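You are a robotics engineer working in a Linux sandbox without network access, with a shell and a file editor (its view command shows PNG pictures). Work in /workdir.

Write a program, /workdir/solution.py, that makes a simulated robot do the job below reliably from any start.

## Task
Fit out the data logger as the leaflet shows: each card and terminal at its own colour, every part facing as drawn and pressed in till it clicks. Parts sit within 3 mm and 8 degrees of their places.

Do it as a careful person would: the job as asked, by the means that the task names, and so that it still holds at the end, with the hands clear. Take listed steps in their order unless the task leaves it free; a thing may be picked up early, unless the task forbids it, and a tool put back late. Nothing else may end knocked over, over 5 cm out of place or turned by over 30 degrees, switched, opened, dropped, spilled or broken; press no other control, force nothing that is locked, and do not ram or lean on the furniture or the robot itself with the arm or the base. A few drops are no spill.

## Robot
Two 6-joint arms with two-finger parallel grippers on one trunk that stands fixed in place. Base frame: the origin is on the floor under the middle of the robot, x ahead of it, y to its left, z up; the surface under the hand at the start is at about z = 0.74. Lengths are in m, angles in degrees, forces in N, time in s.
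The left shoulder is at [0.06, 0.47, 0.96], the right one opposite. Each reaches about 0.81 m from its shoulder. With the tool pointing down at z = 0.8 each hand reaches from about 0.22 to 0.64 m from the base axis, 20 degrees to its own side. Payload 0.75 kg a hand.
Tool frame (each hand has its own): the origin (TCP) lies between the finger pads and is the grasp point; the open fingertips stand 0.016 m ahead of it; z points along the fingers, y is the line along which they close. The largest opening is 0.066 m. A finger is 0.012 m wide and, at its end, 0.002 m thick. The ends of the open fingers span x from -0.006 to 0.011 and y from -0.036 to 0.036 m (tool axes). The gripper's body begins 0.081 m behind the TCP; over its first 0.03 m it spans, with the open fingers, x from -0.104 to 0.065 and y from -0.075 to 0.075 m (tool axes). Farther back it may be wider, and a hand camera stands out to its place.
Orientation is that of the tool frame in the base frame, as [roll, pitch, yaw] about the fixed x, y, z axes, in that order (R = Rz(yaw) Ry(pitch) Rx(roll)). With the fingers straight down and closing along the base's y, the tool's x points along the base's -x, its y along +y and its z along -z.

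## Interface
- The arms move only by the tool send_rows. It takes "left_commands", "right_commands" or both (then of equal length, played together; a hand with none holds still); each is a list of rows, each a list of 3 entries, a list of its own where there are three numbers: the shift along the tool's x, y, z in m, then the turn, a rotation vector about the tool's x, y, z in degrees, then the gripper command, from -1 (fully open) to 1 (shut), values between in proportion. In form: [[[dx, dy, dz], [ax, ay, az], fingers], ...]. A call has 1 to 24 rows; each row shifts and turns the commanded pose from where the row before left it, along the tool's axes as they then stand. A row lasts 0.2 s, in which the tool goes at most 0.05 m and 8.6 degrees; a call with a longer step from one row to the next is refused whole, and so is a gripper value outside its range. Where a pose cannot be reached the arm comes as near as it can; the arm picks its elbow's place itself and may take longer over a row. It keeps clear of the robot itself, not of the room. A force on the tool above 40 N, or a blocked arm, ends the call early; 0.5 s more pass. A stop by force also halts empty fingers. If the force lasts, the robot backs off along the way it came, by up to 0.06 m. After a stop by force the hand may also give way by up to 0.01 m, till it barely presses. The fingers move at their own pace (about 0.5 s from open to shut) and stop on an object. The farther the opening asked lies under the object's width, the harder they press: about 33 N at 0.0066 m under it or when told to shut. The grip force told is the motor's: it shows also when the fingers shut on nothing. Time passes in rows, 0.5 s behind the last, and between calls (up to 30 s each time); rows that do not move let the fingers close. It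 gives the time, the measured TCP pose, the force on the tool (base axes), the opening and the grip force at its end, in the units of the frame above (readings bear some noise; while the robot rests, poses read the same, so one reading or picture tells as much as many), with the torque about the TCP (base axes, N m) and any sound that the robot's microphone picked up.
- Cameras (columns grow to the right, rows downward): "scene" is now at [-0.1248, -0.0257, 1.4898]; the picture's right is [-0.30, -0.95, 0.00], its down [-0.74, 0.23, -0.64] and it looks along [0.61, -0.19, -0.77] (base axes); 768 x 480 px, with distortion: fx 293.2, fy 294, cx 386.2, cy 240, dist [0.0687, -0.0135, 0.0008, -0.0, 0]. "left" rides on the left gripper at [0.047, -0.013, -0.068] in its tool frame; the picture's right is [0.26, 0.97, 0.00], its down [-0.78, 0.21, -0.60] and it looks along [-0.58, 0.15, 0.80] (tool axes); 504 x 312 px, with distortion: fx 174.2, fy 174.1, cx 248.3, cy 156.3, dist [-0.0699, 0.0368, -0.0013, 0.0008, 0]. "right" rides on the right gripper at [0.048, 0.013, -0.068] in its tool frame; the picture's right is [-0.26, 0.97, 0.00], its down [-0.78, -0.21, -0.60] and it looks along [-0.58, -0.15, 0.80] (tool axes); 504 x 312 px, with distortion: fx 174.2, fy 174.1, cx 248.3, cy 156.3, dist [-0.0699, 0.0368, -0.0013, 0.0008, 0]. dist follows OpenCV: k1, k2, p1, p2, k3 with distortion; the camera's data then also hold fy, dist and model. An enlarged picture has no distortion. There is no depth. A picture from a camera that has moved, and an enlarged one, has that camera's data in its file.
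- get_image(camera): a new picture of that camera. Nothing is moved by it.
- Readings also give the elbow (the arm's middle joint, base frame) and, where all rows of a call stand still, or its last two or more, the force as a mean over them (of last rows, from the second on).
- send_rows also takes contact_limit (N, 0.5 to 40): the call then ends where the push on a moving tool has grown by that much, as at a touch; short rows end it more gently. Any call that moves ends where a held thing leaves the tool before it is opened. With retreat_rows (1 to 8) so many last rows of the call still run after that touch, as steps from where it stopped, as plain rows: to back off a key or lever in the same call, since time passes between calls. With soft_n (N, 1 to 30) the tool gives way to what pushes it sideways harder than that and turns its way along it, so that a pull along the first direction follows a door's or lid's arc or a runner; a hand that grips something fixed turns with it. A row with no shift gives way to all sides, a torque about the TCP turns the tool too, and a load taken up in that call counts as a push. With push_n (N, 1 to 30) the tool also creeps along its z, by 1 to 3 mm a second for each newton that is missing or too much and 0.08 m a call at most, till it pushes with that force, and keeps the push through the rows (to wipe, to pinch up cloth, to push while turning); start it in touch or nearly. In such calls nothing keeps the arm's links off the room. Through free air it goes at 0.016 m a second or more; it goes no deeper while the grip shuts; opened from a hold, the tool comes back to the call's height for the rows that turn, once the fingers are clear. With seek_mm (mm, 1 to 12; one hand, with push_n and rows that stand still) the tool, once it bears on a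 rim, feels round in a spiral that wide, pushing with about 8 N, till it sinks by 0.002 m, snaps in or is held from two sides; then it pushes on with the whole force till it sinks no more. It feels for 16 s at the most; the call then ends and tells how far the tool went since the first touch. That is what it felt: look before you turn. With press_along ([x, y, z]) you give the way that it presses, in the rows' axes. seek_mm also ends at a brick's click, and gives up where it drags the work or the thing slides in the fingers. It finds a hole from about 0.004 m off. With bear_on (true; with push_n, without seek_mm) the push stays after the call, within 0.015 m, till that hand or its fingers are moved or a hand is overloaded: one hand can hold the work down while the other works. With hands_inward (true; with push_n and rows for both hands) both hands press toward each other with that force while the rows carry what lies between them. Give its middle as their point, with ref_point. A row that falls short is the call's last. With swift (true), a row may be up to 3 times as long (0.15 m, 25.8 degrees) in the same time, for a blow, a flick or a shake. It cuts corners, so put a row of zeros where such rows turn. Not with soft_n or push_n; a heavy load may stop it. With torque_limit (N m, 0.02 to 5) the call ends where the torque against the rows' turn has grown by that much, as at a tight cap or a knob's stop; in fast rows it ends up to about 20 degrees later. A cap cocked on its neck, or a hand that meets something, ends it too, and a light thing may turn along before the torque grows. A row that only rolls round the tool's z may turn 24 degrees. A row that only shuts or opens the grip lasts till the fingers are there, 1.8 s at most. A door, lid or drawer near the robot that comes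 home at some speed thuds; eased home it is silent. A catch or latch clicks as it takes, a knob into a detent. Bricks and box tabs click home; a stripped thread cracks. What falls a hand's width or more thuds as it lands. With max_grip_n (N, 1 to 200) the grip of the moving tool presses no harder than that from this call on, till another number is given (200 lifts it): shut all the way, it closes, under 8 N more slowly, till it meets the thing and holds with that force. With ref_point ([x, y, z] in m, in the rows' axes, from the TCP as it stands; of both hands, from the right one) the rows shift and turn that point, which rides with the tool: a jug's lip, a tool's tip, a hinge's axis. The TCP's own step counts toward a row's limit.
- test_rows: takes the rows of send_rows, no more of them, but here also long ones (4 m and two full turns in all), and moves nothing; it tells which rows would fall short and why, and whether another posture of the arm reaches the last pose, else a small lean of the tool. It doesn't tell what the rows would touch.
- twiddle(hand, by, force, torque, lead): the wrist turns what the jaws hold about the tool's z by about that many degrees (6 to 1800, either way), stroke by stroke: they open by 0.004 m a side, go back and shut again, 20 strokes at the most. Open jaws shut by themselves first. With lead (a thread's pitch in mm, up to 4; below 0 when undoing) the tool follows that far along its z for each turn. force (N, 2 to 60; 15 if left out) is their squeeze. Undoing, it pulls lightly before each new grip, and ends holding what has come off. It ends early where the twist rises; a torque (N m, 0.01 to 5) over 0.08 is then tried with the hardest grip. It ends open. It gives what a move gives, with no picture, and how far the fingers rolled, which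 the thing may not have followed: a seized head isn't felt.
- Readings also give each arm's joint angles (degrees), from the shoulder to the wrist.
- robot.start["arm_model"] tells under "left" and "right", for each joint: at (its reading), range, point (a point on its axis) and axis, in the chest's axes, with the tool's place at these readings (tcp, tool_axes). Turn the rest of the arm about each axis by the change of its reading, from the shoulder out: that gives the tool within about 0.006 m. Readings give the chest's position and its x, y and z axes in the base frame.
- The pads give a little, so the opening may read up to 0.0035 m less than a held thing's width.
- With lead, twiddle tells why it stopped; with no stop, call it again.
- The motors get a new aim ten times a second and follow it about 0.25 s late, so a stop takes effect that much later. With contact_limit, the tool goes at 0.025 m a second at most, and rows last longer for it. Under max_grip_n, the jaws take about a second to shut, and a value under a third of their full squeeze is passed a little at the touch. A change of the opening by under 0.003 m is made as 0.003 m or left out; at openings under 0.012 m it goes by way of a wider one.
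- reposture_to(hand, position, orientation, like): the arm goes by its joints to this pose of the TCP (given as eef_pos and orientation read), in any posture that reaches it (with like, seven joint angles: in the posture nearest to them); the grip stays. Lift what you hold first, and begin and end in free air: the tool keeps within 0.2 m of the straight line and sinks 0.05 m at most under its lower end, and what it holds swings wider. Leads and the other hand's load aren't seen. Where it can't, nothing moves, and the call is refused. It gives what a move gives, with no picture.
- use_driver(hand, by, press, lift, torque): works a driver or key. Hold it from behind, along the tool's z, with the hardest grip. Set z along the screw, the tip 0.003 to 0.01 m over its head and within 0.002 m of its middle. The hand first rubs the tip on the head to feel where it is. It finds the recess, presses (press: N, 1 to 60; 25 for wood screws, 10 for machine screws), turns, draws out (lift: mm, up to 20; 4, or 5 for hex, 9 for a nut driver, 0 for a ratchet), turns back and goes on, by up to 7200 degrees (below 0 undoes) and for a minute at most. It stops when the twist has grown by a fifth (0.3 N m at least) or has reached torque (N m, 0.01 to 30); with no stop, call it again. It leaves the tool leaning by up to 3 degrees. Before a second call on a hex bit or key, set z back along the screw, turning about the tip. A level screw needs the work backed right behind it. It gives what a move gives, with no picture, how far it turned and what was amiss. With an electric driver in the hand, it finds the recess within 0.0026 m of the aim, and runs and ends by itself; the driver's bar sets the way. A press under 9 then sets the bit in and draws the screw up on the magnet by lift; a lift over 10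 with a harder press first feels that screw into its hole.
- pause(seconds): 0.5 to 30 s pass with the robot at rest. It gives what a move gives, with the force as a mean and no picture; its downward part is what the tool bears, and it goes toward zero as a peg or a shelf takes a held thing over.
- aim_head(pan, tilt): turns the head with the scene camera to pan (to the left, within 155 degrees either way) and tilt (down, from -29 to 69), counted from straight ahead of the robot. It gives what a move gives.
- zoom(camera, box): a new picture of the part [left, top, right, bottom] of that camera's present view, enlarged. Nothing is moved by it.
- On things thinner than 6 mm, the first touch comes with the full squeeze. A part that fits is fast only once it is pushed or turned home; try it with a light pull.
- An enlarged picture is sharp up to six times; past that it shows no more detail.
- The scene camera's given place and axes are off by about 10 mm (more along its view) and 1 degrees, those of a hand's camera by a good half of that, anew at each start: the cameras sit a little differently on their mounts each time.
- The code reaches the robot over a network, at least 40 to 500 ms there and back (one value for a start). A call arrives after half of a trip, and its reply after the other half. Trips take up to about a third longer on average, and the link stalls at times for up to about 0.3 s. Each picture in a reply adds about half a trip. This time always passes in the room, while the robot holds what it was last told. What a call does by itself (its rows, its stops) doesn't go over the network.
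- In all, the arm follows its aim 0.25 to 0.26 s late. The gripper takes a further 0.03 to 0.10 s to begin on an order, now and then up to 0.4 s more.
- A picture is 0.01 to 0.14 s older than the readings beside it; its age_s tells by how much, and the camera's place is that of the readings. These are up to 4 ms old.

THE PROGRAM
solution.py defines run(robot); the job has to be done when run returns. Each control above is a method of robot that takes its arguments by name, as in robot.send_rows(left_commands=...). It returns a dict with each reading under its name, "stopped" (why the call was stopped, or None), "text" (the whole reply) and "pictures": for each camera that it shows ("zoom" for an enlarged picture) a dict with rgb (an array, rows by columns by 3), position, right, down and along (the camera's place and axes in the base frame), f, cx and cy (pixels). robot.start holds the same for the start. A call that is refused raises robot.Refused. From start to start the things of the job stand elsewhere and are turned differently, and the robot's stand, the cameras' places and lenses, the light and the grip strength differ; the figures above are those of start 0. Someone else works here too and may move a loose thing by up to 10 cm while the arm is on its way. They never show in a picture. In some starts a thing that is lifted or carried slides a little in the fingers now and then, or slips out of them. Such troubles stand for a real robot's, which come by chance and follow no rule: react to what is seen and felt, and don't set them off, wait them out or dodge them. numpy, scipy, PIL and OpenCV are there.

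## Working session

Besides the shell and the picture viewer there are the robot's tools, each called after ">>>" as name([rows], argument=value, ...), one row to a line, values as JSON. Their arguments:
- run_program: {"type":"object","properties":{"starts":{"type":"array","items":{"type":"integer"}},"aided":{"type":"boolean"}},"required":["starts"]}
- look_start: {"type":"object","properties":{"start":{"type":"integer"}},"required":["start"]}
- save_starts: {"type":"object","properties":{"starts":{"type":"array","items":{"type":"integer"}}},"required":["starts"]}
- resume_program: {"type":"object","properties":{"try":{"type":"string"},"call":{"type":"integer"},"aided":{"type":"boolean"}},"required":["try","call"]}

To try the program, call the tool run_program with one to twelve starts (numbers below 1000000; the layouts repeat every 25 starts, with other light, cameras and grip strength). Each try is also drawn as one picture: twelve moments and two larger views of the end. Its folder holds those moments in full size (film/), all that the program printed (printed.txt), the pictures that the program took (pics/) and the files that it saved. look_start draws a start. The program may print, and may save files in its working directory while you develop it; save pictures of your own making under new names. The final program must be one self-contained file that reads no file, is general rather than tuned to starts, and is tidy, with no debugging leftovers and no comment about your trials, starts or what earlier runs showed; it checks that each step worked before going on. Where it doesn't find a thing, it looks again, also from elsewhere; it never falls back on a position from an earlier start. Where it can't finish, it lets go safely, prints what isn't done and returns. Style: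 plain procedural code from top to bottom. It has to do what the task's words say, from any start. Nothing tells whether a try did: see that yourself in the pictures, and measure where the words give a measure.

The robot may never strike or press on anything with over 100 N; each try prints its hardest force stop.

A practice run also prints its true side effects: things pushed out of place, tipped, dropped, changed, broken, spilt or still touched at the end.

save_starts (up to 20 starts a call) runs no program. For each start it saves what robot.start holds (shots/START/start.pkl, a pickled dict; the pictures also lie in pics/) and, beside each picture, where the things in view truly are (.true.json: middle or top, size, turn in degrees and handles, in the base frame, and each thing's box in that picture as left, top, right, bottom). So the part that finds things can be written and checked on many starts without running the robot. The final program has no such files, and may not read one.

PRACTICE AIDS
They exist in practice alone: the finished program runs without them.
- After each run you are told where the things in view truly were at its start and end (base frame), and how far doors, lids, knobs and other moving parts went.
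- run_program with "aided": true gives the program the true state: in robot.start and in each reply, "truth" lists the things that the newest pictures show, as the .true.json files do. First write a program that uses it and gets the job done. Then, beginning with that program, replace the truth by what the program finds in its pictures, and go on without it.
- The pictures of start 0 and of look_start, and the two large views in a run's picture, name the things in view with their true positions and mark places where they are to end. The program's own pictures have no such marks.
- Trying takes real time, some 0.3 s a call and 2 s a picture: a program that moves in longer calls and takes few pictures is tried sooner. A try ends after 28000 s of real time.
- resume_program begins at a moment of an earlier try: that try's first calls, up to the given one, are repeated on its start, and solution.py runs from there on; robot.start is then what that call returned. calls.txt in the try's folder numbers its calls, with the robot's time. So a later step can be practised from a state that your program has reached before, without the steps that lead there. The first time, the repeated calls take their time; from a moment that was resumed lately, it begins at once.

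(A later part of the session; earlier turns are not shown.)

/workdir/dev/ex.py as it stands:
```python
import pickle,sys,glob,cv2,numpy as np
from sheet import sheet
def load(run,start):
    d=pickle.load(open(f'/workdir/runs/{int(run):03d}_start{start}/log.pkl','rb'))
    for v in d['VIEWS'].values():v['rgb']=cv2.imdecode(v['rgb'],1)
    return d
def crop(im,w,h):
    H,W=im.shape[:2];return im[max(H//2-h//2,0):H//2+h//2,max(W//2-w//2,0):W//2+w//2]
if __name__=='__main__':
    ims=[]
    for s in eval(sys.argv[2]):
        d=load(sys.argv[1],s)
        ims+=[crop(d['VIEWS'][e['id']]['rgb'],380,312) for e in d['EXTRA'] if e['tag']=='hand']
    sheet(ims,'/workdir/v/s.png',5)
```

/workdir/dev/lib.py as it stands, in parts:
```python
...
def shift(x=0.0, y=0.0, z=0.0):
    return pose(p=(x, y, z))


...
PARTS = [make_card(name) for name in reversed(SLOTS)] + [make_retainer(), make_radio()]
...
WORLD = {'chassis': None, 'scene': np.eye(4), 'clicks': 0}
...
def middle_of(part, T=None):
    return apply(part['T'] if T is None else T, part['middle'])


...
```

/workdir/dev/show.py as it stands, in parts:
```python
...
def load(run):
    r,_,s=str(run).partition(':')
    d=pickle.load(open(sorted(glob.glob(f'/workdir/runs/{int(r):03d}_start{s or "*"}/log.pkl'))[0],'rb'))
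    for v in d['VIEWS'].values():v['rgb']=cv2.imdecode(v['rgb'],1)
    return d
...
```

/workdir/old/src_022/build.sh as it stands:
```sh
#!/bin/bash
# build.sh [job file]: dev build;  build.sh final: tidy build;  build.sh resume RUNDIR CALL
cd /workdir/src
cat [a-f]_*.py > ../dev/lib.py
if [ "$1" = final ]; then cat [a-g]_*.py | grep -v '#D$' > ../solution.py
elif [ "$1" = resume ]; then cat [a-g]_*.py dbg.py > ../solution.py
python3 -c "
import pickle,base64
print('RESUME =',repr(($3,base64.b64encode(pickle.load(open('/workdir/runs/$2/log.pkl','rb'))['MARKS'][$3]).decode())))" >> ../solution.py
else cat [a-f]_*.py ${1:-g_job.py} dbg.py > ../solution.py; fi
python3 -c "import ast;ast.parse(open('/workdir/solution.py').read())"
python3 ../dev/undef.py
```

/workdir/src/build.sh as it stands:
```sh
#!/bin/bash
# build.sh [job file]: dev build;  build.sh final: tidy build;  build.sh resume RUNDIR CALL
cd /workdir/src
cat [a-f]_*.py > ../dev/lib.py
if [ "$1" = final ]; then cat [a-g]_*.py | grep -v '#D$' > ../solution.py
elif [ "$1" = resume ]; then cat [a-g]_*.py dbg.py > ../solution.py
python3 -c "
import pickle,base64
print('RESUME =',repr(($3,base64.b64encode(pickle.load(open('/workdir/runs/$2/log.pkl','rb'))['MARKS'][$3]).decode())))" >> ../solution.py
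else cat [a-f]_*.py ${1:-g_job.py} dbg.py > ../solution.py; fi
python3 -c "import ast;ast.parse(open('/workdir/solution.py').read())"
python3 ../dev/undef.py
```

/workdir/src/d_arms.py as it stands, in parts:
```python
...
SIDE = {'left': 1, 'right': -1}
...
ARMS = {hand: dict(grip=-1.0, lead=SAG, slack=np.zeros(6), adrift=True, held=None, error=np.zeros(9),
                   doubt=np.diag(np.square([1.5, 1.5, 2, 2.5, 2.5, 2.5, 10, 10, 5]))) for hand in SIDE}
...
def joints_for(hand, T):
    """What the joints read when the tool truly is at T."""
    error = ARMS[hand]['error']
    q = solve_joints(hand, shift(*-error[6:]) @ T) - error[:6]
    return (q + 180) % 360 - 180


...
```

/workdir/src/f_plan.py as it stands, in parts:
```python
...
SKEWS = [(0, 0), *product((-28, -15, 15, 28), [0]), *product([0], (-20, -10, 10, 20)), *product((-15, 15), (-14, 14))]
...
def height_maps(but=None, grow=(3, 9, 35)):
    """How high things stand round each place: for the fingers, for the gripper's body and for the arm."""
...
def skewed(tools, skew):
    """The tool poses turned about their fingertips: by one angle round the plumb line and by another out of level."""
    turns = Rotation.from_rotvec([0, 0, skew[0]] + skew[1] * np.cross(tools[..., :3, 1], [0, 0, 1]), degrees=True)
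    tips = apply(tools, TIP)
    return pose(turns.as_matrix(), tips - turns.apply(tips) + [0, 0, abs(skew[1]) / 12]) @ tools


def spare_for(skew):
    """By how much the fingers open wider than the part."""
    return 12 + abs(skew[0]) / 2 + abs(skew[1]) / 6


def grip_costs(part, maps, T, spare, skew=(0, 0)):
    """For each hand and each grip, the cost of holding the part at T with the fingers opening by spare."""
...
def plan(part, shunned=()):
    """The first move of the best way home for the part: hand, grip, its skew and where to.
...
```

```bash
cd /workdir; cat src/e_seek.py src/f_plan.py
```

```text
# ---------------------------------------------------------------- finding loose parts

def likeness(view, part):
    """For each pixel of the view, how well it has the part's colour."""
    tint = np.array(TINTS[part['name']])
    off = norm(tint_of(view['rgb']) - GREYS[view['camera']] - tint, axis=2) / (0.08 + 0.14 * norm(tint))
    return np.exp(-0.5 * off ** 2).astype(np.float32)


def inner_pixels(part, T, view, outline):
    """Pixels on the part's coloured body that lie well off its edges."""
    corners = part['shapes'][0]['corners']
    uv = project(view, apply(T, RANDOM.uniform(corners.min(0) + 0.5, corners.max(0) - 0.5, (80, 3))))
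    return uv[np.argsort(-norm(uv[:, None] - outline, axis=2).min(1))[:16]]


def explained(view, part):
    """Where a wide view shows the edges of known things, or something large that stands beside the jig."""
    chassis = WORLD['chassis']
    odd = (norm(tint_of(view['rgb']) - GREYS[view['camera']] - TINTS['table'], axis=2) > 0.2).astype(np.uint8)
    jig = project(view, apply(chassis, FIXTURE[0]['corners'])).clip(-9999, 9999)
    cv2.fillConvexPoly(odd, cv2.convexHull(jig.astype(np.int32)), 0)
    mask = cv2.dilate(cv2.morphologyEx(cv2.medianBlur(odd, 9), cv2.MORPH_OPEN, np.ones((45, 45))), np.ones((5, 5)))
    shapes = moved(standing_shapes(part), chassis) + loose_shapes(part)
    columns, rows = edge_points(shapes, np.eye(4), dict(view, cover=[]), 2)[1].round().astype(int).T
    mask[rows, columns] = 1
    return cv2.dilate(mask, np.ones((5, 5)))


def value_at(view, image, points):
    """What the image, which matches the view, holds at each of the points; 0 outside it."""
    uv = project(view, points)
    seen = inside(view, uv, 10)
    columns, rows = (uv * seen[:, None]).astype(int).T
    return image[rows, columns] * seen


def tinted(view, part, points):
    """Which of the points the view shows near something of the part's colour."""
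    return value_at(view, cv2.dilate(cv2.blur(likeness(view, part), (5, 5)), np.ones((21, 21))), points) > 0.4


def scan(part, view, lies):
    """Poses in which a wide view might show the part lying about in one of these ways, each with its merit."""
    flow = flow_of(tone_of(cv2.medianBlur(view['rgb'], 5)), 0.8 * view['grain'])
    like = likeness(view, part) * (1 - norm(flow, axis=2))
    if norm(TINTS[part['name']]) < 0.2:
        flow *= 1 - explained(view, part)[..., None]
    flow = cv2.GaussianBlur(flow, (0, 0), 1.0)
    x, y = np.mgrid[-350:215:2, -400:400:2].reshape(2, -1)
    places = apply(WORLD['chassis'], np.c_[x, y, np.where((np.abs(x) < 68) & (np.abs(y) < 100), BOARD, -JIG / 2)])
    busy = value_at(view, cv2.blur(norm(flow, axis=2), (31, 31)), places + [0, 0, 8])
    places = places[tinted(view, part, places + [0, 0, 8]) & (busy > 0.08)]
    cells = places // [100 if view['camera'] == 'scene' else 40]
    gap = max(3, np.ptp(part['corners'], axis=0).max() / 18)
    found = []
    for cell in np.unique(cells, axis=0):
        here = places[(cells == cell).all(1)]
        moves = (project(view, here) - project(view, here.mean(0)))[:, None]
        for T in shift(*here.mean(0)) @ lies:
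            _, uv, normal = edge_points(part['rough'], T, dict(view, cover=[]), gap)
            if len(uv) > 10:
                merit = (sample(flow, moves + uv) * doubled(normal)).sum(2).mean(1)
                merit *= sample(like, moves + inner_pixels(part, T, view, uv)).mean(1)
                found.append((merit.max(), shift(*here[merit.argmax()] - here.mean(0)) @ T))
    return found


def middle_of(part, T=None):
    return apply(part['T'] if T is None else T, part['middle'])


def turned(part, T, turn):
    """The pose T turned about the part's middle, along the part's own axes."""
    return T @ shift(*part['middle']) @ turn @ shift(*-part['middle'])


def apart(A, B):
    """The angle between two poses."""
    return norm(turn_of(A @ inv(B)), axis=-1)


def rested(part, T, eye):
    """The pose T moved along the line of sight to where the part rests on what is under it."""
    ground = cv2.erode(np.minimum(height_maps(part, grow=(1,))[0], TABLE + JIG + BOARD), np.ones((3, 3)))
    points = apply(T, np.r_[part['corners'], (part['corners'] + part['middle']) / 2])
    steps = np.arange(25, -25, -0.5)[:, None] * unit(middle_of(part, T) - eye)
    gaps = np.sort(above(ground, points + steps[:, None]), axis=1)[:, :3].mean(1)
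    return shift(*steps[np.argmax(gaps > 0)]) @ T if gaps.max() > 0 else T


def weigh_twins(part, T, view):
    """Adds what the view says of the part's look-alike poses at T to its votes, and gives the likeliest of them."""
    if len(part['twins']) == 1:
        return T
    poses = T @ part['twins']
    part['votes'] += [(P, evidence(part['holes'], P, view)) for P in poses]
    tally = np.array([sum(value for voted, value in part['votes'] if apart(voted, P) < 35) for P in poses])
    first, second = np.argsort(-tally, kind='stable')[:2]
    part.update(margin=tally[first] - tally[second], rival=poses[second])
    print('    twins', tally.round(1))  #D
    return poses[first]


def confirm(part, T, view):
    """How sure it is, by its edges and its colour, that a close view shows the part near T; and its pose there."""
    turn, middle = min(7, 250 / np.ptp(part['corners'], axis=0).max()), middle_of(part, T)
    level = locate(part['rough'], T, [view], doubt([3, 3, 3, 0.7, 0.7, turn]), middle, 1500)['T']
    tilted = locate(part['rough'], level, [view], doubt([2, 2, 2, 8, 8, turn]), middle, 2500)['T']
    score, T = max((agreement(part['rough'], level, view), level),
                   (agreement(part['rough'], tilted, view) - 0.04, tilted), key=first_of)
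    if score <= 0:
        return 0.0, T
    if len(part['twins']) > 1 and score > 0.3:
        twin = max(T @ part['twins'], key=lambda P: evidence(part['holes'], P, view))
        twin = locate(part['shapes'], twin, [view], doubt([1, 1, 1, 3, 3, 3]), middle, 500)['T']
        score, T = max((score, T), (agreement(part['shapes'], twin, view), twin), key=first_of)
    outline = edge_points(part['rough'], T, dict(view, cover=[]), 3)[1]
    like = sample(likeness(view, part), inner_pixels(part, T, view, outline)[None]).mean()
    return score * min(0.3 + 2 * like, 1), T


def seat_of(part, T):
    """The home or card place in which the part at T stands, fully or part way, if any."""
    places = WORLD['chassis'] @ np.array(part['homes'] + list(CARD_PLACES) * (part['name'] in SLOTS))
    offsets = middle_of(part, T) - apply(places, part['middle'])
    near = (norm(offsets[:, :2], axis=1) < 7) & (offsets[:, 2] > -6) & (offsets[:, 2] < part['depth'] + 3)
    near &= apart(places, T) < 9
    return places[near.argmax()] if near.any() else None


def candidates(part, views, lies):
    """The few different poses that the wide views suggest most."""
    found = sorted((pair for view in views for pair in scan(part, view, lies)), key=first_of, reverse=True)
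    chosen = []
    for merit, T in found[:400]:
        close = [U for U in chosen if norm(middle_of(part, T) - middle_of(part, U)) < 20]
        if len(chosen) < 14 and merit > 0.4 * found[0][0] and len(close) < 6 \
                and all(apart(T @ part['twins'], U).min() > 25 for U in close):
            chosen.append(T)
    return chosen


def best_of(robot, camera, part, guesses):
    """Looks closely at each guess. Gives the best score, with its pose and its view."""
    views, results = [], [(0.0, None, None)]
    for T in guesses:
        middle = middle_of(part, T)
        view = next((view for point, view in views if norm(point - middle) < (60 if camera == 'scene' else 20)), None)
        if view is None:
            if max(results, key=first_of)[0] > 0.62:
                continue
            view = part_view(robot, camera, part, T)
            views.append((middle, view))
        results.append((*confirm(part, T, view), view))
    if len(results) > 1: print('  scores', part['name'], np.round([r[0] for r in results[1:]], 2))  #D
    return max(results, key=first_of)


def wide_views(robot):
    return [scene_view(robot, apply(WORLD['chassis'], (-65, y, 0)), 900 / LENSES['scene']['f']) for y in (-190, 170)]


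def find(robot, part, views=None):
    """Finds the part: where it was last known, else in a card's place, else lying flat, else lying anyhow.

    It looks with the camera of the wide views, if such are given. Tells whether it found the part."""
    camera, size = views[0]['camera'] if views else 'scene', np.ptp(part['corners'], axis=0).max()
    best = best_of(robot, camera, part, [] if part['T'] is None else [part['T']])
    for stage, enough in enumerate((0.52, 0.52, 0.56 * (norm(TINTS[part['name']]) > 0.2))):
        if best[0] >= enough or best[0] > 0.45 and seat_of(part, best[1]) is not None:
            break
        views = views or wide_views(robot)
        if stage == 0:
            places = WORLD['chassis'] @ CARD_PLACES[:8 * (part['name'] in SLOTS)]
            guesses = [T for view in views for T in places[tinted(view, part, apply(places, (-20, 0, 68)))]]
        elif stage == 1:
            period = 180 if len(part['twins']) > 1 or len(part['homes']) > 1 else 360
            turns = spin(2, np.arange(0, period, min(12, 400 / size)))
            guesses = candidates(part, views, np.concatenate([turns @ rest for rest in part['rests']]))
        else:
            lies = [spin(2, RANDOM.uniform(0, 360)) @ resting(part['shapes'], part['middle'], up)
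                    for up in RANDOM.normal(size=(1000, 3))]
            guesses = candidates(part, views, np.array(lies))
        score, T, view = best_of(robot, camera, part, guesses)
        if score > 0.3 and stage > 0:
            score, T = max((score, T), confirm(part, turned(part, T, spin(2, 180)), view), key=first_of)
        if score > best[0] + 0.03:
            best, part['votes'] = (score, T, view), []
    score, T, view = best
    if score < 0.4:
        part.update(T=None, lodged=False, votes=[])
        return False
    T = weigh_twins(part, T, view)
    part['lodged'] = seat_of(part, T) is not None
    part['T'] = T if part['lodged'] else rested(part, T, view['T'][:3, 3])
    print('  found', part['name'], round(score, 2), middle_of(part).round(1), turn_of(part['T']).round(), part['lodged'], round(part['margin'], 1))  #D
    return True


def see_loose(robot, hand, part):
    """Where the hand's camera shows the part, by that arm's reckoning; None if it isn't about where it was."""
    middle = middle_of(part)
    take_bearings(robot, hand, middle, part)
    view = part_view(robot, hand, part, part['T'])
    turn = min(4, 200 / np.ptp(part['corners'], axis=0).max())
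    spread = doubt([2, 2, 2, 3, 3, turn]) + np.pad(tool_doubt(hand)[1][:3, :3], (0, 3))
    results = [locate(part['shapes'], part['T'], [view], spread, middle, 6000)]
    if len(part['twins']) > 1 and not part['lodged'] and (part['margin'] < 6 or results[0]['merit'] < 0.65):
        rolls = turned(part, part['T'], np.array([np.eye(4), spin(0, 90), spin(1, 90), spin(2, 90)]))
        results += [locate(part['rough'], T, [view], spread, middle, 6000) for T in rolls]
    found = results[np.argmax([r['merit'] - 0.04 * (k > 1) for k, r in enumerate(results)])]
    print('  seen', found['x'].round(1), np.round([r['merit'] for r in results], 2), round(agreement(part['rough'], found['T'], view), 2))  #D
    if found['merit'] < 0.42:
        return None
    T = weigh_twins(part, found['T'], view)
    part['T'] = shift(*middle - middle_of(part, T)) @ T
    return T


# ---------------------------------------------------------------- planning

CELL = 2.0
CORNER = np.array([0.0, -900.0])
SLICES = np.array([16, 12, 8, 4, 0, -5, -10, -16, -23, -30, -37, -45, -52])
FINGER = np.array([(np.interp(z, [-52, -43, -35, 16], x), np.interp(z, [-52, -35, 16], y), z) for z in SLICES
                   for x in ([-28, -25, -20, -2.3], [2.6] * 4, [32, 28, 20, 7.5]) for y in ([6, 5, 0], [25, 24, 1.8])])
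SKEWS = [(0, 0), *product((-28, -15, 15, 28), [0]), *product([0], (-20, -10, 10, 20)), *product((-15, 15), (-14, 14))]
BODY = np.array([(x, y, z) for x in (-24, 0, 24) for y in range(-75, 76, 15) for z in (-81, -111)]
                + [(x, y, z) for x in (-55, -80, -104) for y in (-24, 0, 24) for z in (-100, -135)]
                + [(x, y, z) for x, z in ((42, -74), (54, -66), (65, -84), (45, -110)) for y in (-20, 0, 20)], float)


def height_maps(but=None, grow=(3, 9, 35)):
    """How high things stand round each place: for the fingers, for the gripper's body and for the arm."""
    chassis = WORLD['chassis']
    clutter = [box(-110, 400, -900, -385, 0, 150), box(-110, 400, 480, 900, 0, 150), box(195, 400, -900, 900, 0, 280)]
    shapes = moved(standing_shapes(but) + clutter, chassis) + loose_shapes(but) + [box(0, 205, -900, 900, 0, 858)]
    heights = np.full((900, 480), TABLE, np.float32)
    for s in sorted(shapes, key=lambda s: s['corners'][:, 2].max()):
        outline = cv2.convexHull(((s['corners'][:, :2] - CORNER) / CELL * 16).astype(np.int32))
        cv2.fillConvexPoly(heights, outline, float(s['corners'][:, 2].max()), shift=4)
    return [cv2.dilate(heights, cv2.getStructuringElement(cv2.MORPH_ELLIPSE, (n, n))) for n in grow]


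def above(heights, P):
    cells = ((P[..., :2] - CORNER) / CELL + 0.5).astype(int)
    return P[..., 2] - heights[cells[..., 1].clip(0, 899), cells[..., 0].clip(0, 479)]


def room(maps, hand, q, opening):
    """How far the fingers, and how far the rest of the arm, are above what lies under them, for many postures."""
    tools = tool_at(hand, q)
    P = apply(tools, np.r_[FINGER, FINGER * [1, -1, 1]])
    P += np.repeat([0.5, -0.5], len(FINGER))[:, None] * (tools[:, :3, 1] * np.reshape(opening, (-1, 1)))[:, None]
    links = np.concatenate([apply(frames(hand, q)[3], [(0, 0, 0), (0, 0, -70), (0, 0, -140)]),
                            apply(tools, [(0, 0, -150)])], 1)
    body = np.minimum(above(maps[1], apply(tools, BODY)).min(1), above(maps[2], links).min(1) - 35)
    return above(maps[0], P).min(1), body


def strain(maps, hand, tools, openings, rise=25.0):
    """How awkward each tool pose is for the arm, coming straight down to it from rise above; inf where it won't do."""
    cost = np.full(len(tools), np.inf)
    index = np.flatnonzero(tools[:, 2, 2] < -0.3)
    q, high = joints_for(hand, tools[index]), joints_for(hand, shift(z=rise) @ tools[index])
    good = (np.minimum(q, high) > LOW + [6, 6, 18, 8, 13, 8]) & (np.maximum(q, high) < HIGH - [8, 3, 8, 8, 8, 8])
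    good = (good & (np.abs(q - high) < 60)).all(1)
    index, q = index[good], q[good]
    if len(index):
        openings = np.broadcast_to(openings, len(tools))[index]
        fingers, body = room(maps, hand, q, openings)
        fingers = np.minimum(fingers, room(maps, hand, q, np.maximum(openings - 10, 0))[0])
        lean = np.degrees(np.arccos(-tools[index, 2, 2].clip(-1, 1)))
        excess = np.array([lean / 50, (lean - 52) / 7, (q[:, 1] - 60) / 6, (62 - q[:, 2]) / 20, (30 - q[:, 4]) / 20,
                           (15 - body) / 12, (4 - fingers) / 5])
        cost[index] = np.where((fingers > 0.4) & (body > 3), (excess.clip(0) ** 2).sum(0), np.inf)
    return cost


def skewed(tools, skew):
    """The tool poses turned about their fingertips: by one angle round the plumb line and by another out of level."""
    turns = Rotation.from_rotvec([0, 0, skew[0]] + skew[1] * np.cross(tools[..., :3, 1], [0, 0, 1]), degrees=True)
    tips = apply(tools, TIP)
    return pose(turns.as_matrix(), tips - turns.apply(tips) + [0, 0, abs(skew[1]) / 12]) @ tools


def spare_for(skew):
    """By how much the fingers open wider than the part."""
    return 12 + abs(skew[0]) / 2 + abs(skew[1]) / 6


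def grip_costs(part, maps, T, spare, skew=(0, 0)):
    """For each hand and each grip, the cost of holding the part at T with the fingers opening by spare."""
    level = np.flatnonzero(np.abs(part['grips'][:, :3, 1] @ T[2, :3]) < 0.4)
    costs = np.full((2, len(part['grips'])), np.inf)
    for k, hand in enumerate(SIDE):
        if len(level):
            tools = skewed(T @ part['grips'][level], skew)
            costs[k, level] = strain(maps, hand, tools, np.minimum(part['widths'][level] + spare, 66))
    return (costs + part['costs'] / 2 + abs(skew[0]) / 6 + abs(skew[1]) / 5).ravel()


def occupant(place, part):
    """The part, be it this one or another, that stands where this one would be at the place; or None."""
    return next((other for other in PARTS if other['T'] is not None
                 and norm(middle_of(other) - middle_of(part, place)) < 21), None)


def resting_places(part, maps):
    """Poses in which the part may be set down on the way, and what each adds to the cost."""
    places, is_card = [], part['name'] in SLOTS
    if is_card:
        places = [(T, 0) for T in WORLD['chassis'] @ CARD_PLACES if occupant(T, part) is None]
    for x, y in ((320, 0), (330, 60), (330, -60), (340, -150), (340, -250), (340, 150)):
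        for rest in part['rests'][:1 if part['name'] == 'card retainer' else 3]:
            for T in shift(x, y, TABLE) @ spin(2, np.arange(0, 360, 30)) @ rest:
                P = apply(T, part['corners'])
                if (P[:, 2] - above(maps[2], P) < TABLE + 1).all():
                    places.append((T, 8 * is_card))
    return places


def plan(part, shunned=()):
    """The first move of the best way home for the part: hand, grip, its skew and where to.

    A skewed grip reaches farther, since the closing fingers turn the part, but it is too unsure to go home with."""
    maps = height_maps(part)
    places = list(WORLD['chassis'] @ np.array(part['homes']))
    homes = len(places)
    skews = SKEWS[:1] if part['lodged'] else SKEWS
    start = np.array([grip_costs(part, maps, part['T'], spare_for(skew), skew) for skew in skews])
    for hand, grip in shunned:
        alike = np.abs(part['grips'] - part['grips'][grip])[:, :3, :3].max((1, 2)) < 0.3
        start[:, list(SIDE).index(hand) * len(alike) + np.flatnonzero(alike)] += 2
    onward = 1.5 * np.array([grip_costs(part, maps, T, 6) for T in places])
    if (occupant(places[0], part) or part) is not part:
        return None
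    if (start[0] + onward).min() > 7:
        stops = resting_places(part, maps)
        places += [T for T, _ in stops]
        costs = np.array([grip_costs(part, maps, T, 12) + extra / 2 for T, extra in stops]).reshape(-1, start.shape[1])
        left = np.full(len(costs), np.inf)
        for _ in range(3):
            left = 5 + (costs + np.r_[onward, costs + left[:, None]].min(0)).min(1)
        onward = np.r_[onward, costs + left[:, None]]
    total = onward + np.r_[[start[0]] * homes, np.tile(start.min(0), (len(places) - homes, 1))]
    place, choice = np.unravel_index(total.argmin(), total.shape)
    skew = skews[start[:, choice].argmin() if place >= homes else 0]
    print('  plan', part['name'], total.min().round(1), start[:, choice].min().round(1), skew, 'home' if place < homes else places[place][:3, 3].round())  #D
    if np.isinf(total.min()):
        return None
    side, grip = divmod(choice, len(part['grips']))
    print('   ', list(SIDE)[side], 'tips', apply(part['grips'][grip], TIP).round(), 'closing', part['grips'][grip][:3, 1].round(), 'along', (part['T'] @ part['grips'][grip])[:3, 2].round(2), (places[place] @ part['grips'][grip])[:3, 2].round(2), 'x up', (part['T'] @ part['grips'][grip])[2, 0].round(2))  #D
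    return list(SIDE)[side], grip, skew, places[place]


def shortfall(maps, hand, route):
    """By how much the arm and what it holds come too near to things at worst, on a route of joint angles."""
    arm = ARMS[hand]
    q = np.concatenate([route[:1]] + [between(hand, a, b, 8) for a, b in zip(route, route[1:])])
    clear = np.minimum(*room(maps, hand, q, arm['width']))
    if arm['held']:
        clear = np.minimum(clear, above(maps[1], apply(tool_at(hand, q) @ arm['hold'], arm['held']['corners'])).min(1))
    way = np.r_[0, np.cumsum(norm(np.diff(tool_at(hand, q)[:, :3, 3], axis=0), axis=1))]
    wanted = np.minimum(35, np.minimum(clear[0] + way / 3, clear[-1] + (way[-1] - way) / 3) - 4)
    return max((wanted - clear).max(), 0)


def route_to(hand, goal, least):
    """Joint angles that lead to the goal by way of two lifted postures; None if there is no room for any."""
    start, maps, routes = ARMS[hand]['q'], height_maps(ARMS[hand]['held']), []
    lifts = [(lift, bend * lift) for lift in (0, 5, 11, 20, 32) if lift >= least for bend in (0, 0.7)[:1 + (lift > 5)]]
    for pair in sorted(product(lifts, lifts), key=lambda pair: np.sum(np.multiply(pair, [1, 0.2]))):
        route = np.array([start, start, goal, goal])
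        share = np.clip((route[1:3, 1] + 32) / (np.array(pair)[:, 0] + 1e-6), 0, 1)
        route[1:3, 1:3] += share[:, None] * pair * [-1, 1]
        routes.append((shortfall(maps, hand, route), route))
        if routes[-1][0] < 1:
            break
    short, route = min(routes, key=first_of)
    print('  travel', hand, goal.round(), 'lift', (route[1:3, 1:3] - route[[0, 3], 1:3]).round().ravel(), 'short', round(short, 1))  #D
    if short < 25:
        return [q for a, b in zip(route, route[1:])
                for q in np.linspace(a, b, int(np.ceil((np.abs(b - a) / [45, 45, 45, 90, 90, 120]).max())) + 1)[1:]]


def travel(robot, hand, T):
    """Takes the tool to T over whatever stands in the way, by a higher route if one is refused. Tells if it is there."""
    goal = joints_for(hand, T)
    if ((goal > LOW) & (goal < HIGH + 4)).all():
        anchor(robot, hand)
        for least in (0, 11, 20):
            route = route_to(hand, goal, least)
            if route is not None and all(jump(robot, hand, q) for q in route):
                return True
            if route is None or ARMS[hand]['adrift']:
                break
    return False


def park(robot, hand):
    """Takes the arm out of the other's way and out of the scene camera's view."""
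    for _ in range(3):
        if travel(robot, hand, shift(310, 480 * SIDE[hand], 1030) @ leaning(0, 0)):
            return
        glide(robot, hand, 50)


def vantage(robot, point, facings, distance=1.0):
    """Takes a hand's camera to where it sees the point, from along one of the facings if it can. Gives the hand."""
    tools = np.concatenate([leaning(np.arange(0, 360, 15), lean, flip) for lean in (0, 20, 40) for flip in (0, 180)])
    tools = shift(*point) @ tools @ shift(46 * distance, 0, -70 * distance)
    maps, options = height_maps(), []
    for hand, arm in ARMS.items():
        sight = unit((tools @ arm['mount'])[:, :3, 3] - point)
        costs = strain(maps, hand, shift(z=-20) @ tools, 66) + np.abs(joints_for(hand, tools)[:, 5]) / 150
        costs += 20 * np.maximum(0.6 - (sight @ np.transpose(facings)).max(1), 0)
        options.append((costs.min(), hand, tools[costs.argmin()]))
    cost, hand, T = min(options, key=lambda option: option[0])
    return hand if np.isfinite(cost) and travel(robot, hand, T) else None
```

```bash
cd /workdir; cat src/dbg.py dev/p1.py dev/pr.sh dev/show.py dev/z.py
```

```text
# ---- dev hooks
import pickle, time, sys, base64
np.set_printoptions(precision=2, suppress=True, linewidth=200)
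LOG = []
VERBOSE = True
VIEWS = {}
CALLS = [0]
MARKS = {}
RESUME = None
_locate = locate
_make_view = make_view
def make_view(camera, picture, T, cover=()):
    v = _make_view(camera, picture, T, cover); v['id'] = len(VIEWS); VIEWS[v['id']] = {k: picture[k] for k in ('rgb', 'f', 'cx', 'cy')}
    VIEWS[v['id']].update(rgb=cv2.imencode('.jpg', v['rgb'], [cv2.IMWRITE_JPEG_QUALITY, 93, cv2.IMWRITE_JPEG_SAMPLING_FACTOR, cv2.IMWRITE_JPEG_SAMPLING_FACTOR_444])[1], camera=camera, T=T, call=CALLS[0], width=ARMS.get(camera, {}).get('width'), mount=ARMS.get(camera, {}).get('mount'))
    return v
def locate(shapes, T, views, spread, pivot, *a, **k):
    r = _locate(shapes, T, views, spread, pivot, *a, **k)
    f = sys._getframe(1)
    while f.f_code.co_name.startswith('<'): f = f.f_back
    LOG.append(dict(by=f.f_code.co_name, T=T, spread=spread, pivot=pivot, r=r, args=a, part=(f.f_locals.get('part') or {}).get('name'),
                    views=[dict(id=v['id'], T=v['T'], uv0=edge_points(shapes, T, v, 4)[1].astype(np.float32), uv=edge_points(shapes, r['T'], v, 3)[1].astype(np.float32)) for v in views]))
    if f.f_code.co_name != 'confirm' or LOG[-2]['by'] != 'confirm': print(' [%d]' % (len(LOG) - 1), end='')
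    return r
CAP = 2400
class Capped(Exception): pass
class Counted:
    def __init__(s, robot): s.robot, s.start, s.Refused = robot, robot.start, robot.Refused
    def __getattr__(s, name):
        def call(**k):
            CALLS[0] += 1
            if CALLS[0] > CAP: raise Capped()
            return getattr(s.robot, name)(**k)
        return call
def trace(tag, hand, T, points):
    arm = ARMS[hand]
    print('    ' + tag, np.round(gap_to(hand, T, points), 1), (apply(tool_now(hand), points) - apply(T, points)).mean(0).round(1), turn_of(tool_now(hand) @ inv(T)).round(1), arm['force'], (solve_joints(hand, arm['aim']) - arm['q']).round(1))
def checkpoint():
    lenses = {c: dict({k: v for k, v in l.items() if k != 'rgb'}, shape=l['rgb'].shape) for c, l in LENSES.items()}
    MARKS[CALLS[0]] = pickle.dumps((ARMS, WORLD, GREYS, lenses, [{k: p[k] for k in ('T', 'lodged', 'done', 'votes', 'margin', 'rival') if k in p} for p in PARTS]))
    print('-- call', CALLS[0], 'cpu', round(time.process_time()))
if 'wake' in globals():
    _wake = wake
    def wake(robot):
        if RESUME is None:
            return _wake(robot)
        CALLS[0] = RESUME[0]
        arms, world, greys, lenses, parts = pickle.loads(base64.b64decode(RESUME[1]))
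        ARMS.update(arms); WORLD.update(world); GREYS.update(greys)
        LENSES.update({c: dict(l, rgb=np.zeros(l['shape'], np.uint8)) for c, l in lenses.items()})
        for p, q in zip(PARTS, parts): p.update(q)
        return True
_run = run
def run(robot):
    t = time.process_time()
    try:
        _run(Counted(robot))
    except Capped:
        print('CAPPED')
    except Exception:
        import traceback; print('CRASH', traceback.format_exc())
    finally:
        pickle.dump(dict(LOG=LOG, VIEWS=VIEWS, MARKS=MARKS, EXTRA=globals().get('EXTRA'), WORLD=WORLD, GREYS=GREYS), open('log.pkl', 'wb'))
        print(' ' * 2500 + '.')
        print('cpu', round(time.process_time() - t), 'pictures', len(VIEWS), 'calls', CALLS[0], 'not done', [p['name'] for p in PARTS if not p['done']])
from s2 import *
R={}
for k in (0,1):R.update(pickle.load(open(f's2_{k}.pkl','rb')))
C0=None
for r,s in [x for x in SETS if x[1] in eval(sys.argv[1])]:
    C=WORLD['chassis']=load(r,s)['WORLD']['chassis']
    ARMS['left']['error'][6:]=ARMS['right']['error'][6:]=C[:3,3]-[543,{0:-45,3:-45,5:-45,8:-45,7:-95}.get(s,5),748]
    for p,y in zip(PARTS[:4],(222,142,262,182)):p.update(T=C@shift(y=y),lodged=True)
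    for p in PARTS[4:]:p.update(T=R[s,p['name']][0],lodged=False)
    print('start',s,C[:3,3])
    for p in PARTS:
        out=[]
        for k in range(5):
            t=time.time();m=plan(p)
            if m is None: out.append('NONE');break
            hand,g,sk,place,home=m
            a,b=skewed(p['T']@p['grips'][g],sk),place@p['grips'][g]
            out.append(f"{hand[0]} w{p['widths'][g]:.0f} sk{sk} sh {joints_for(hand,a)[1]:.0f}>{joints_for(hand,b)[1]:.0f} lean {np.degrees(np.arccos(-a[2,2])):.0f}>{np.degrees(np.arccos(-b[2,2])):.0f} el {joints_for(hand,a)[2]:.0f}>{joints_for(hand,b)[2]:.0f} {time.time()-t:.0f}s")
            p['T']=place;p['lodged']=seat_of(p,place) is not None
            if home:break
        p.update(T=C@p['homes'][0],lodged=True)
        print('  ',p['name'][:9],' | '.join(out),flush=True)
#!/bin/bash
# pr.sh RUNDIR from to : compact log
grep -v "^    sink\|^    feel\|^    slide\|travel\|bearings\|chassis alone\|twins\|  held\|^   *\.$" /workdir/runs/$1/printed.txt | sed -e 's/; the commanded pose is now the measured one//; s/stopped in row [0-9]* (\(left\|right\) hand): //; s/  */ /g; s/\[ /[/g; s/ \]/]/g' | cut -c1-150 | sed -n "${2:-1},${3:-9999}p"
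import pickle,sys,glob,cv2,numpy as np
from sheet import sheet
def load(run):
    r,_,s=str(run).partition(':')
    d=pickle.load(open(sorted(glob.glob(f'/workdir/runs/{int(r):03d}_start{s or "*"}/log.pkl'))[0],'rb'))
    for v in d['VIEWS'].values():v['rgb']=cv2.imdecode(v['rgb'],1)
    return d
def tile(d,i,scale=1.0,first=False):
    l=d['LOG'][i];out=[]
    for v in l['views']:
        im=d['VIEWS'][v['id']]['rgb'];s=scale*504/im.shape[1]*1.3
        im=cv2.resize(im,None,fx=s,fy=s,interpolation=cv2.INTER_CUBIC)
        for key,col in(('uv0',(0,255,255)),('uv',(255,0,255)))[0 if first else 1:]:
            for u,w in (v[key]+.5)*s-.5:cv2.circle(im,(int(u*16),int(w*16)),10,col,-1,cv2.LINE_AA,4)
        cv2.putText(im,f"{i} {l['by']} {l['r']['score']:.2f}",(4,16),0,.5,(255,255,0),1,cv2.LINE_AA);out.append(im)
    return out
if __name__=='__main__':
    d=load(sys.argv[1]);idx=eval(sys.argv[2]);cols=int(sys.argv[3]) if len(sys.argv)>3 else 3
    sheet(sum((tile(d,i,float(sys.argv[4]) if len(sys.argv)>4 else 1,len(sys.argv)>5) for i in idx),[]),'/workdir/v/s.png',cols)
# z.py RUN:START "[idx]" cols zoom : crops round the fitted thing
from show import *
d=load(sys.argv[1]);ims=[];Z=float(sys.argv[4]) if len(sys.argv)>4 else 4
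for i in eval(sys.argv[2]):
    l=d['LOG'][i];v=l['views'][0];im=d['VIEWS'][v['id']]['rgb']
    c=(v['uv'].min(0)+v['uv'].max(0))/2 if len(v['uv']) else np.array(im.shape[1::-1])/2
    W,H=420,420;M=np.array([[Z,0,W/2-Z*c[0]],[0,Z,H/2-Z*c[1]]])
    a=cv2.warpAffine(im,M,(W,H),flags=cv2.INTER_CUBIC)
    if len(sys.argv)>5: ims.append(a.copy())
    for u,w in v['uv']*Z+M[:,2]:cv2.circle(a,(int(u*16),int(w*16)),14,(255,0,255),-1,cv2.LINE_AA,4)
    cv2.putText(a,f"{i} {l['by']} {l['r']['score']:.2f}",(4,16),0,.5,(255,255,0),1,cv2.LINE_AA);ims.append(a)
sheet(ims,'/workdir/v/s.png',int(sys.argv[3]))
```

```bash
cd /workdir/dev; sed -i 's/hand,g,sk,place,home=m/hand,g,sk,place=m; home=is_home(p,seat_of(p,place))/' p1.py; cat s2.py | head -30; (timeout 550 python3 p1.py "[1,3]" > /tmp/pa.txt 2>&1 &  timeout 550 python3 p1.py "[7,0]" > /tmp/pb.txt 2>&1; wait); cat /tmp/pa.txt /tmp/pb.txt | grep -v "^  plan\|^    "
```

```text
from ex import *
from lib import *
import time
np.set_printoptions(precision=2,suppress=True,linewidth=200)
def setup(r,s):
    d=load(r,s);C=WORLD['chassis']=d['WORLD']['chassis']
    for p in PARTS:p.update(T=None,votes=[],margin=99)
    for p,y in zip(PARTS[:4],(222,142,262,182)):p.update(T=C@shift(y=y),lodged=True)
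    cover=moved(standing_shapes()[1:],C)
    for e in d['EXTRA']: e['view']=make_view('scene',d['VIEWS'][e['id']],e['T'],cover+e['cover'])
    vs=[e['view'] for e in d['EXTRA'][:2]]
    g=np.mgrid[-110:100:10,-290:-120:10,0:1].reshape(3,-1).T
    GREYS['scene']=np.median(sample(tint_of(vs[0]['rgb']),project(vs[0],apply(C,g))[None])[0],0)
    return d,vs
SETS=[(20,0),(19,1),(20,2),(20,3),(20,4),(19,5),(20,6),(20,7),(20,8),(20,10)]
if __name__=='__main__':
  R={}
  for r,s in SETS[int(sys.argv[1])::2]:
    d,vs=setup(r,s);e=d['EXTRA'][0]
    for part in [PARTS[k] for k in (5,6,7,4,8)]:
        t=e['truth'][part['name']];p=apply(e['D'],np.array(t['centre'])*1000)
        t0=time.time();size=np.ptp(part['corners'],axis=0).max()
        period = 180 if len(part['twins']) > 1 or len(part['homes']) > 1 else 360
        lies=np.concatenate([spin(2, np.arange(0, period, min(12, 400 / size))) @ rest for rest in part['rests']])
        out=sorted(scan(part,vs[0],lies),key=lambda o:-o[0])
        dist=np.array([norm(apply(T,part['middle'])-p) for m,T in out]);m=np.array([o[0] for o in out])
        bad=np.flatnonzero(dist>25)
        close=[x['view'] for x in d['EXTRA'] if x['tag']=='scene' and x['name']==part['name']][0]
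        _,uv,normal=edge_points(moved(standing_shapes(part),WORLD['chassis']),np.eye(4),dict(close,cover=[]),1.5);close['known']=cKDTree(np.c_[uv,2*doubled(normal)])
        tried=[];res=[];t1=time.time()-t0
start 1 [546.29   0.42 748.  ]
Traceback (most recent call last):
  File "/workdir/dev/p1.py", line 16, in <module>
NameError: name 'is_home' is not defined
start 0 [544.09 -52.44 748.  ]
Traceback (most recent call last):
  File "/workdir/dev/p1.py", line 16, in <module>
NameError: name 'is_home' is not defined
```

```bash
cd /workdir/dev; sed -i "s/home=is_home(p,seat_of(p,place))/home=norm(C@np.array(p['homes'])-place,axis=(1,2)).min()<1/" p1.py; (timeout 550 python3 p1.py "[1,3]" > /tmp/pa.txt 2>&1 &  timeout 550 python3 p1.py "[7,0]" > /tmp/pb.txt 2>&1; wait); cat /tmp/pa.txt /tmp/pb.txt | grep -v "^  plan\|^    "
```

```text
start 1 [546.29   0.42 748.  ]
   memory ca l w14 sk(0, 0) sh 33>63 lean 54>54 el 112>43 0s
   input car l w14 sk(0, 0) sh 37>57 lean 42>42 el 94>50 0s
   processor l w14 sk(0, 0) sh 26>52 lean 36>36 el 111>56 0s
   power car l w14 sk(0, 0) sh 35>52 lean 24>24 el 89>52 0s
   card reta r w14 sk(0, 20) sh 61>45 lean 21>6 el 47>80 0s | l w14 sk(0, 0) sh 36>59 lean 42>42 el 115>44 0s
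   radio mod r w36 sk(0, -10) sh 63>46 lean 20>18 el 43>78 2s | r w36 sk(0, 0) sh 47>62 lean 42>48 el 86>53 0s
   two way t r w15 sk(0, 0) sh 33>37 lean 42>48 el 119>115 1s | l w15 sk(0, 0) sh 53>53 lean 12>12 el 62>57 0s
   three way r w22 sk(0, 0) sh 45>37 lean 42>48 el 91>115 1s | l w22 sk(0, 0) sh 48>56 lean 24>24 el 76>54 0s
   four way  r w30 sk(0, 0) sh 58>47 lean 36>54 el 59>96 1s | r w30 sk(0, 0) sh 53>54 lean 24>24 el 65>57 0s
start 3 [544.34 -46.79 748.  ]
   memory ca l w14 sk(0, 0) sh 37>62 lean 54>54 el 102>44 0s | r w14 sk(0, 0) sh 59>48 lean 42>42 el 44>66 0s
   input car l w32 sk(0, 0) sh 49>67 lean 54>54 el 76>35 0s
   processor l w14 sk(0, 0) sh 31>61 lean 48>48 el 110>45 0s
   power car l w14 sk(0, 0) sh 38>54 lean 48>48 el 95>58 0s
   card reta r w14 sk(0, 0) sh 51>27 lean 6>6 el 65>116 1s | r w14 sk(0, 0) sh 53>59 lean 42>42 el 77>43 0s
   radio mod NONE
   two way t r w15 sk(0, 0) sh 41>37 lean 42>48 el 98>116 1s | l w15 sk(0, 0) sh 47>55 lean 30>30 el 81>58 0s
   three way r w22 sk(0, 0) sh 33>44 lean 42>48 el 118>96 1s | r w22 sk(0, 0) sh 53>55 lean 24>24 el 66>56 0s
   four way  r w30 sk(-15, 0) sh 26>37 lean 42>48 el 142>115 1s | r w30 sk(0, 0) sh 50>51 lean 12>12 el 69>61 0s
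start 0 [544.09 -52.44 748.  ]
   memory ca l w14 sk(0, 0) sh 35>62 lean 48>48 el 101>42 0s | r w14 sk(0, 0) sh 59>49 lean 42>42 el 43>66 0s
   input car l w14 sk(0, 0) sh 44>57 lean 42>42 el 80>47 0s | r w14 sk(0, 0) sh 62>51 lean 48>48 el 41>65 0s
   processor l w14 sk(0, 0) sh 31>60 lean 48>48 el 110>46 0s
   power car l w14 sk(0, 0) sh 38>54 lean 48>48 el 95>58 0s
   card reta r w14 sk(0, 0) sh 48>26 lean 0>0 el 72>118 0s | r w14 sk(0, 0) sh 53>59 lean 42>42 el 75>45 0s
   radio mod r w36 sk(0, 0) sh 39>56 lean 48>42 el 108>62 0s
   two way t r w15 sk(0, 0) sh 32>25 lean 6>6 el 106>121 1s | r w15 sk(0, 0) sh 47>37 lean 42>48 el 89>114 1s | l w15 sk(0, 0) sh 47>56 lean 24>24 el 77>52 0s
   three way r w22 sk(0, 0) sh 34>43 lean 48>42 el 125>95 1s | r w22 sk(0, 0) sh 54>55 lean 24>24 el 64>55 0s
   four way  r w30 sk(0, 0) sh 50>37 lean 40>48 el 80>114 1s | r w30 sk(0, 0) sh 51>51 lean 12>12 el 66>61 0s
start 7 [536.57 -90.73 748.  ]
   memory ca l w14 sk(0, 0) sh 40>66 lean 54>54 el 96>37 0s | r w14 sk(0, 0) sh 56>42 lean 36>36 el 47>75 0s
   input car r w32 sk(0, 0) sh 65>52 lean 54>54 el 43>63 0s | r w14 sk(0, 0) sh 53>48 lean 24>24 el 49>60 0s
   processor l w14 sk(0, 0) sh 37>66 lean 54>54 el 104>37 0s | r w14 sk(0, 0) sh 56>50 lean 30>30 el 45>57 0s
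   power car l w14 sk(0, 0) sh 45>66 lean 54>54 el 86>37 0s
   card reta r w14 sk(0, 0) sh 58>56 lean 36>36 el 59>47 0s
   radio mod r w36 sk(0, 0) sh 43>52 lean 54>36 el 102>66 0s
   two way t r w15 sk(0, 0) sh 30>34 lean 2>0 el 107>102 1s | r w15 sk(0, 0) sh 33>45 lean 42>48 el 124>96 1s | r w15 sk(0, 0) sh 52>53 lean 24>24 el 67>58 0s
   three way r w22 sk(0, 0) sh 34>43 lean 48>42 el 125>95 1s | r w22 sk(0, 0) sh 46>51 lean 12>12 el 76>60 0s
   four way  r w30 sk(0, 0) sh 22>38 lean 7>18 el 124>95 1s | r w30 sk(0, 0) sh 50>49 lean 42>48 el 82>86 1s | r w30 sk(0, 0) sh 51>50 lean 0>0 el 66>61 0s
```

```bash
cd /workdir; grep -A12 "start 3" /tmp/pa.txt | head -5; grep "radio" /tmp/pa.txt; python3 - <<'E'
import json,glob
for s in range(12):
    f=glob.glob(f'shots/{s}/pics/*scene*.true.json')[0]
    t=json.load(open(f))
    t=t if isinstance(t,list) else t.get('things',t)
    out=[]
    for o in t:
        if any(k in o['name'] for k in ('radio','retainer','terminal','chassis')):
            c=o.get('centre') or o.get('middle') or o.get('top')
            out.append(f"{o['name'][:5]} {[round(v*1000) for v in c]}")
    print(s,' | '.join(out))
E
```

```text
start 3 [544.34 -46.79 748.  ]
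  plan memory card 11.0 1.2 (0, 0) [564. -13. 776.]
    left tips [-1.  0. 62.] closing [ 0. -1.  0.] along [ 0.81  0.   -0.59] [ 0.81  0.   -0.59] x up 0.81
  plan memory card 2.6 1.5 (0, 0) home
    right tips [-1.  0. 62.] closing [ 0. -1.  0.] along [ 0.67  0.   -0.74] [ 0.67  0.   -0.74] x up 0.67
  plan radio module 10.9 3.3 (0, -10) [314.  10. 752.]
  plan radio module 2.5 0.7 (0, 0) home
   radio mod r w36 sk(0, -10) sh 63>46 lean 20>18 el 43>78 2s | r w36 sk(0, 0) sh 47>62 lean 42>48 el 86>53 0s
  plan radio module inf inf (0, 0) home
   radio mod NONE
0 card  [563, -310, 753] | radio [524, -189, 760] | two w [266, -130, 746] | three [428, -148, 754] | four  [443, -279, 754] | logge [543, -45, 793]
1 card  [652, -186, 753] | radio [645, -318, 752] | two w [435, -209, 754] | three [455, -64, 754] | four  [438, -272, 754] | logge [543, 5, 793]
2 card  [643, -235, 753] | radio [435, 116, 760] | two w [456, -119, 754] | three [421, -92, 754] | four  [458, -236, 754] | logge [543, 5, 793]
3 card  [597, -302, 753] | radio [683, -72, 764] | two w [453, -251, 754] | three [423, -215, 754] | four  [430, -334, 754] | logge [543, -45, 793]
4 card  [595, -227, 753] | radio [392, 98, 764] | two w [448, -211, 754] | three [418, -129, 754] | four  [431, -265, 754] | logge [543, 5, 793]
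5 card  [666, -269, 750] | radio [520, -282, 760] | two w [398, -217, 747] | three [436, -146, 754] | four  [340, -211, 746] | logge [543, -45, 793]
6 card  [632, -267, 753] | radio [416, 94, 760] | two w [456, -129, 754] | three [427, -78, 754] | four  [511, -242, 754] | logge [543, 5, 793]
7 card  [535, -362, 753] | radio [565, -238, 760] | two w [449, -347, 754] | three [505, -264, 754] | four  [404, -391, 751] | logge [543, -95, 793]
8 card  [585, -195, 753] | radio [670, -278, 752] | two w [515, -291, 754] | three [365, -165, 746] | four  [398, -309, 750] | logge [543, -45, 793]
9 card  [603, -265, 753] | radio [513, -186, 760] | two w [367, -264, 746] | three [431, -152, 754] | four  [456, -275, 754] | logge [543, 5, 793]
10 card  [528, -284, 753] | radio [436, 91, 760] | two w [427, -245, 754] | three [501, -124, 754] | four  [467, -282, 754] | logge [543, 5, 793]
11 card  [552, -238, 753] | radio [409, 118, 760] | two w [457, -128, 754] | three [421, -43, 754] | four  [405, -241, 751] | logge [543, 5, 793]
```

View /workdir/shots/3/pics/000_scene.png

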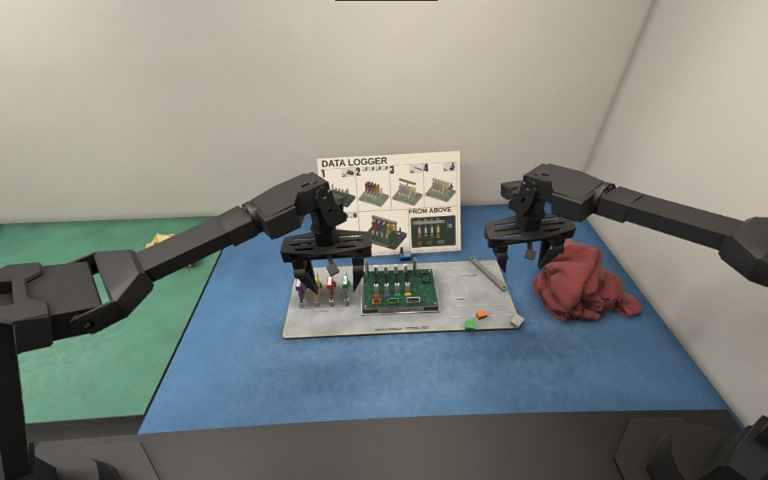

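```bash
cd /workdir/dev; cat > p2.py <<'E'
from s2 import *
R={}
for k in (0,1):R.update(pickle.load(open(f's2_{k}.pkl','rb')))
r,s=20,3
C=WORLD['chassis']=load(r,s)['WORLD']['chassis']
ARMS['left']['error'][6:]=ARMS['right']['error'][6:]=C[:3,3]-[543,-45,748]
for p,y in zip(PARTS[:4],(222,142,262,182)):p.update(T=C@shift(y=y),lodged=True)
for p in PARTS[4:]:p.update(T=R[s,p['name']][0],lodged=False)
radio=PARTS[5]
print(radio['T'].round(2), middle_of(radio))
for stage in range(3):
    if stage==1:
        for p in PARTS[:4]: p.update(T=C@p['homes'][0],lodged=True)
    if stage==2: PARTS[4].update(T=C@PARTS[4]['homes'][0],lodged=True)
    maps=height_maps(radio)
    print('stage',stage)
    for sk in SKEWS:
        c=grip_costs(radio,maps,radio['T'],spare_for(sk),sk)
        if np.isfinite(c.min()):
            side,g=divmod(c.argmin(),len(radio['grips']));hand=list(SIDE)[side]
            a=skewed(radio['T']@radio['grips'][g],sk)
            print('  ',sk,c.min().round(1),hand,radio['widths'][g],joints_for(hand,a).round(),np.degrees(np.arccos(-a[2,2])).round(),np.isfinite(c).sum())
    plan(radio)
E
python3 p2.py
```

```text
[[ -0.09  -1.     0.   684.93]
 [  1.    -0.09   0.   -74.3 ]
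 [ -0.     0.     1.   740.05]
 [  0.     0.     0.     1.  ]] [684.97 -74.29 752.05]
stage 0
  plan radio module inf inf (0, 0) home
stage 1
  plan radio module inf inf (0, 0) home
stage 2
  plan radio module inf inf (0, 0) home
```

```bash
cd /workdir; src/build.sh; rm -rf old/src_026; cp -r src old/src_026
```

```text
unused globals ['make_card', 'make_terminal']
```

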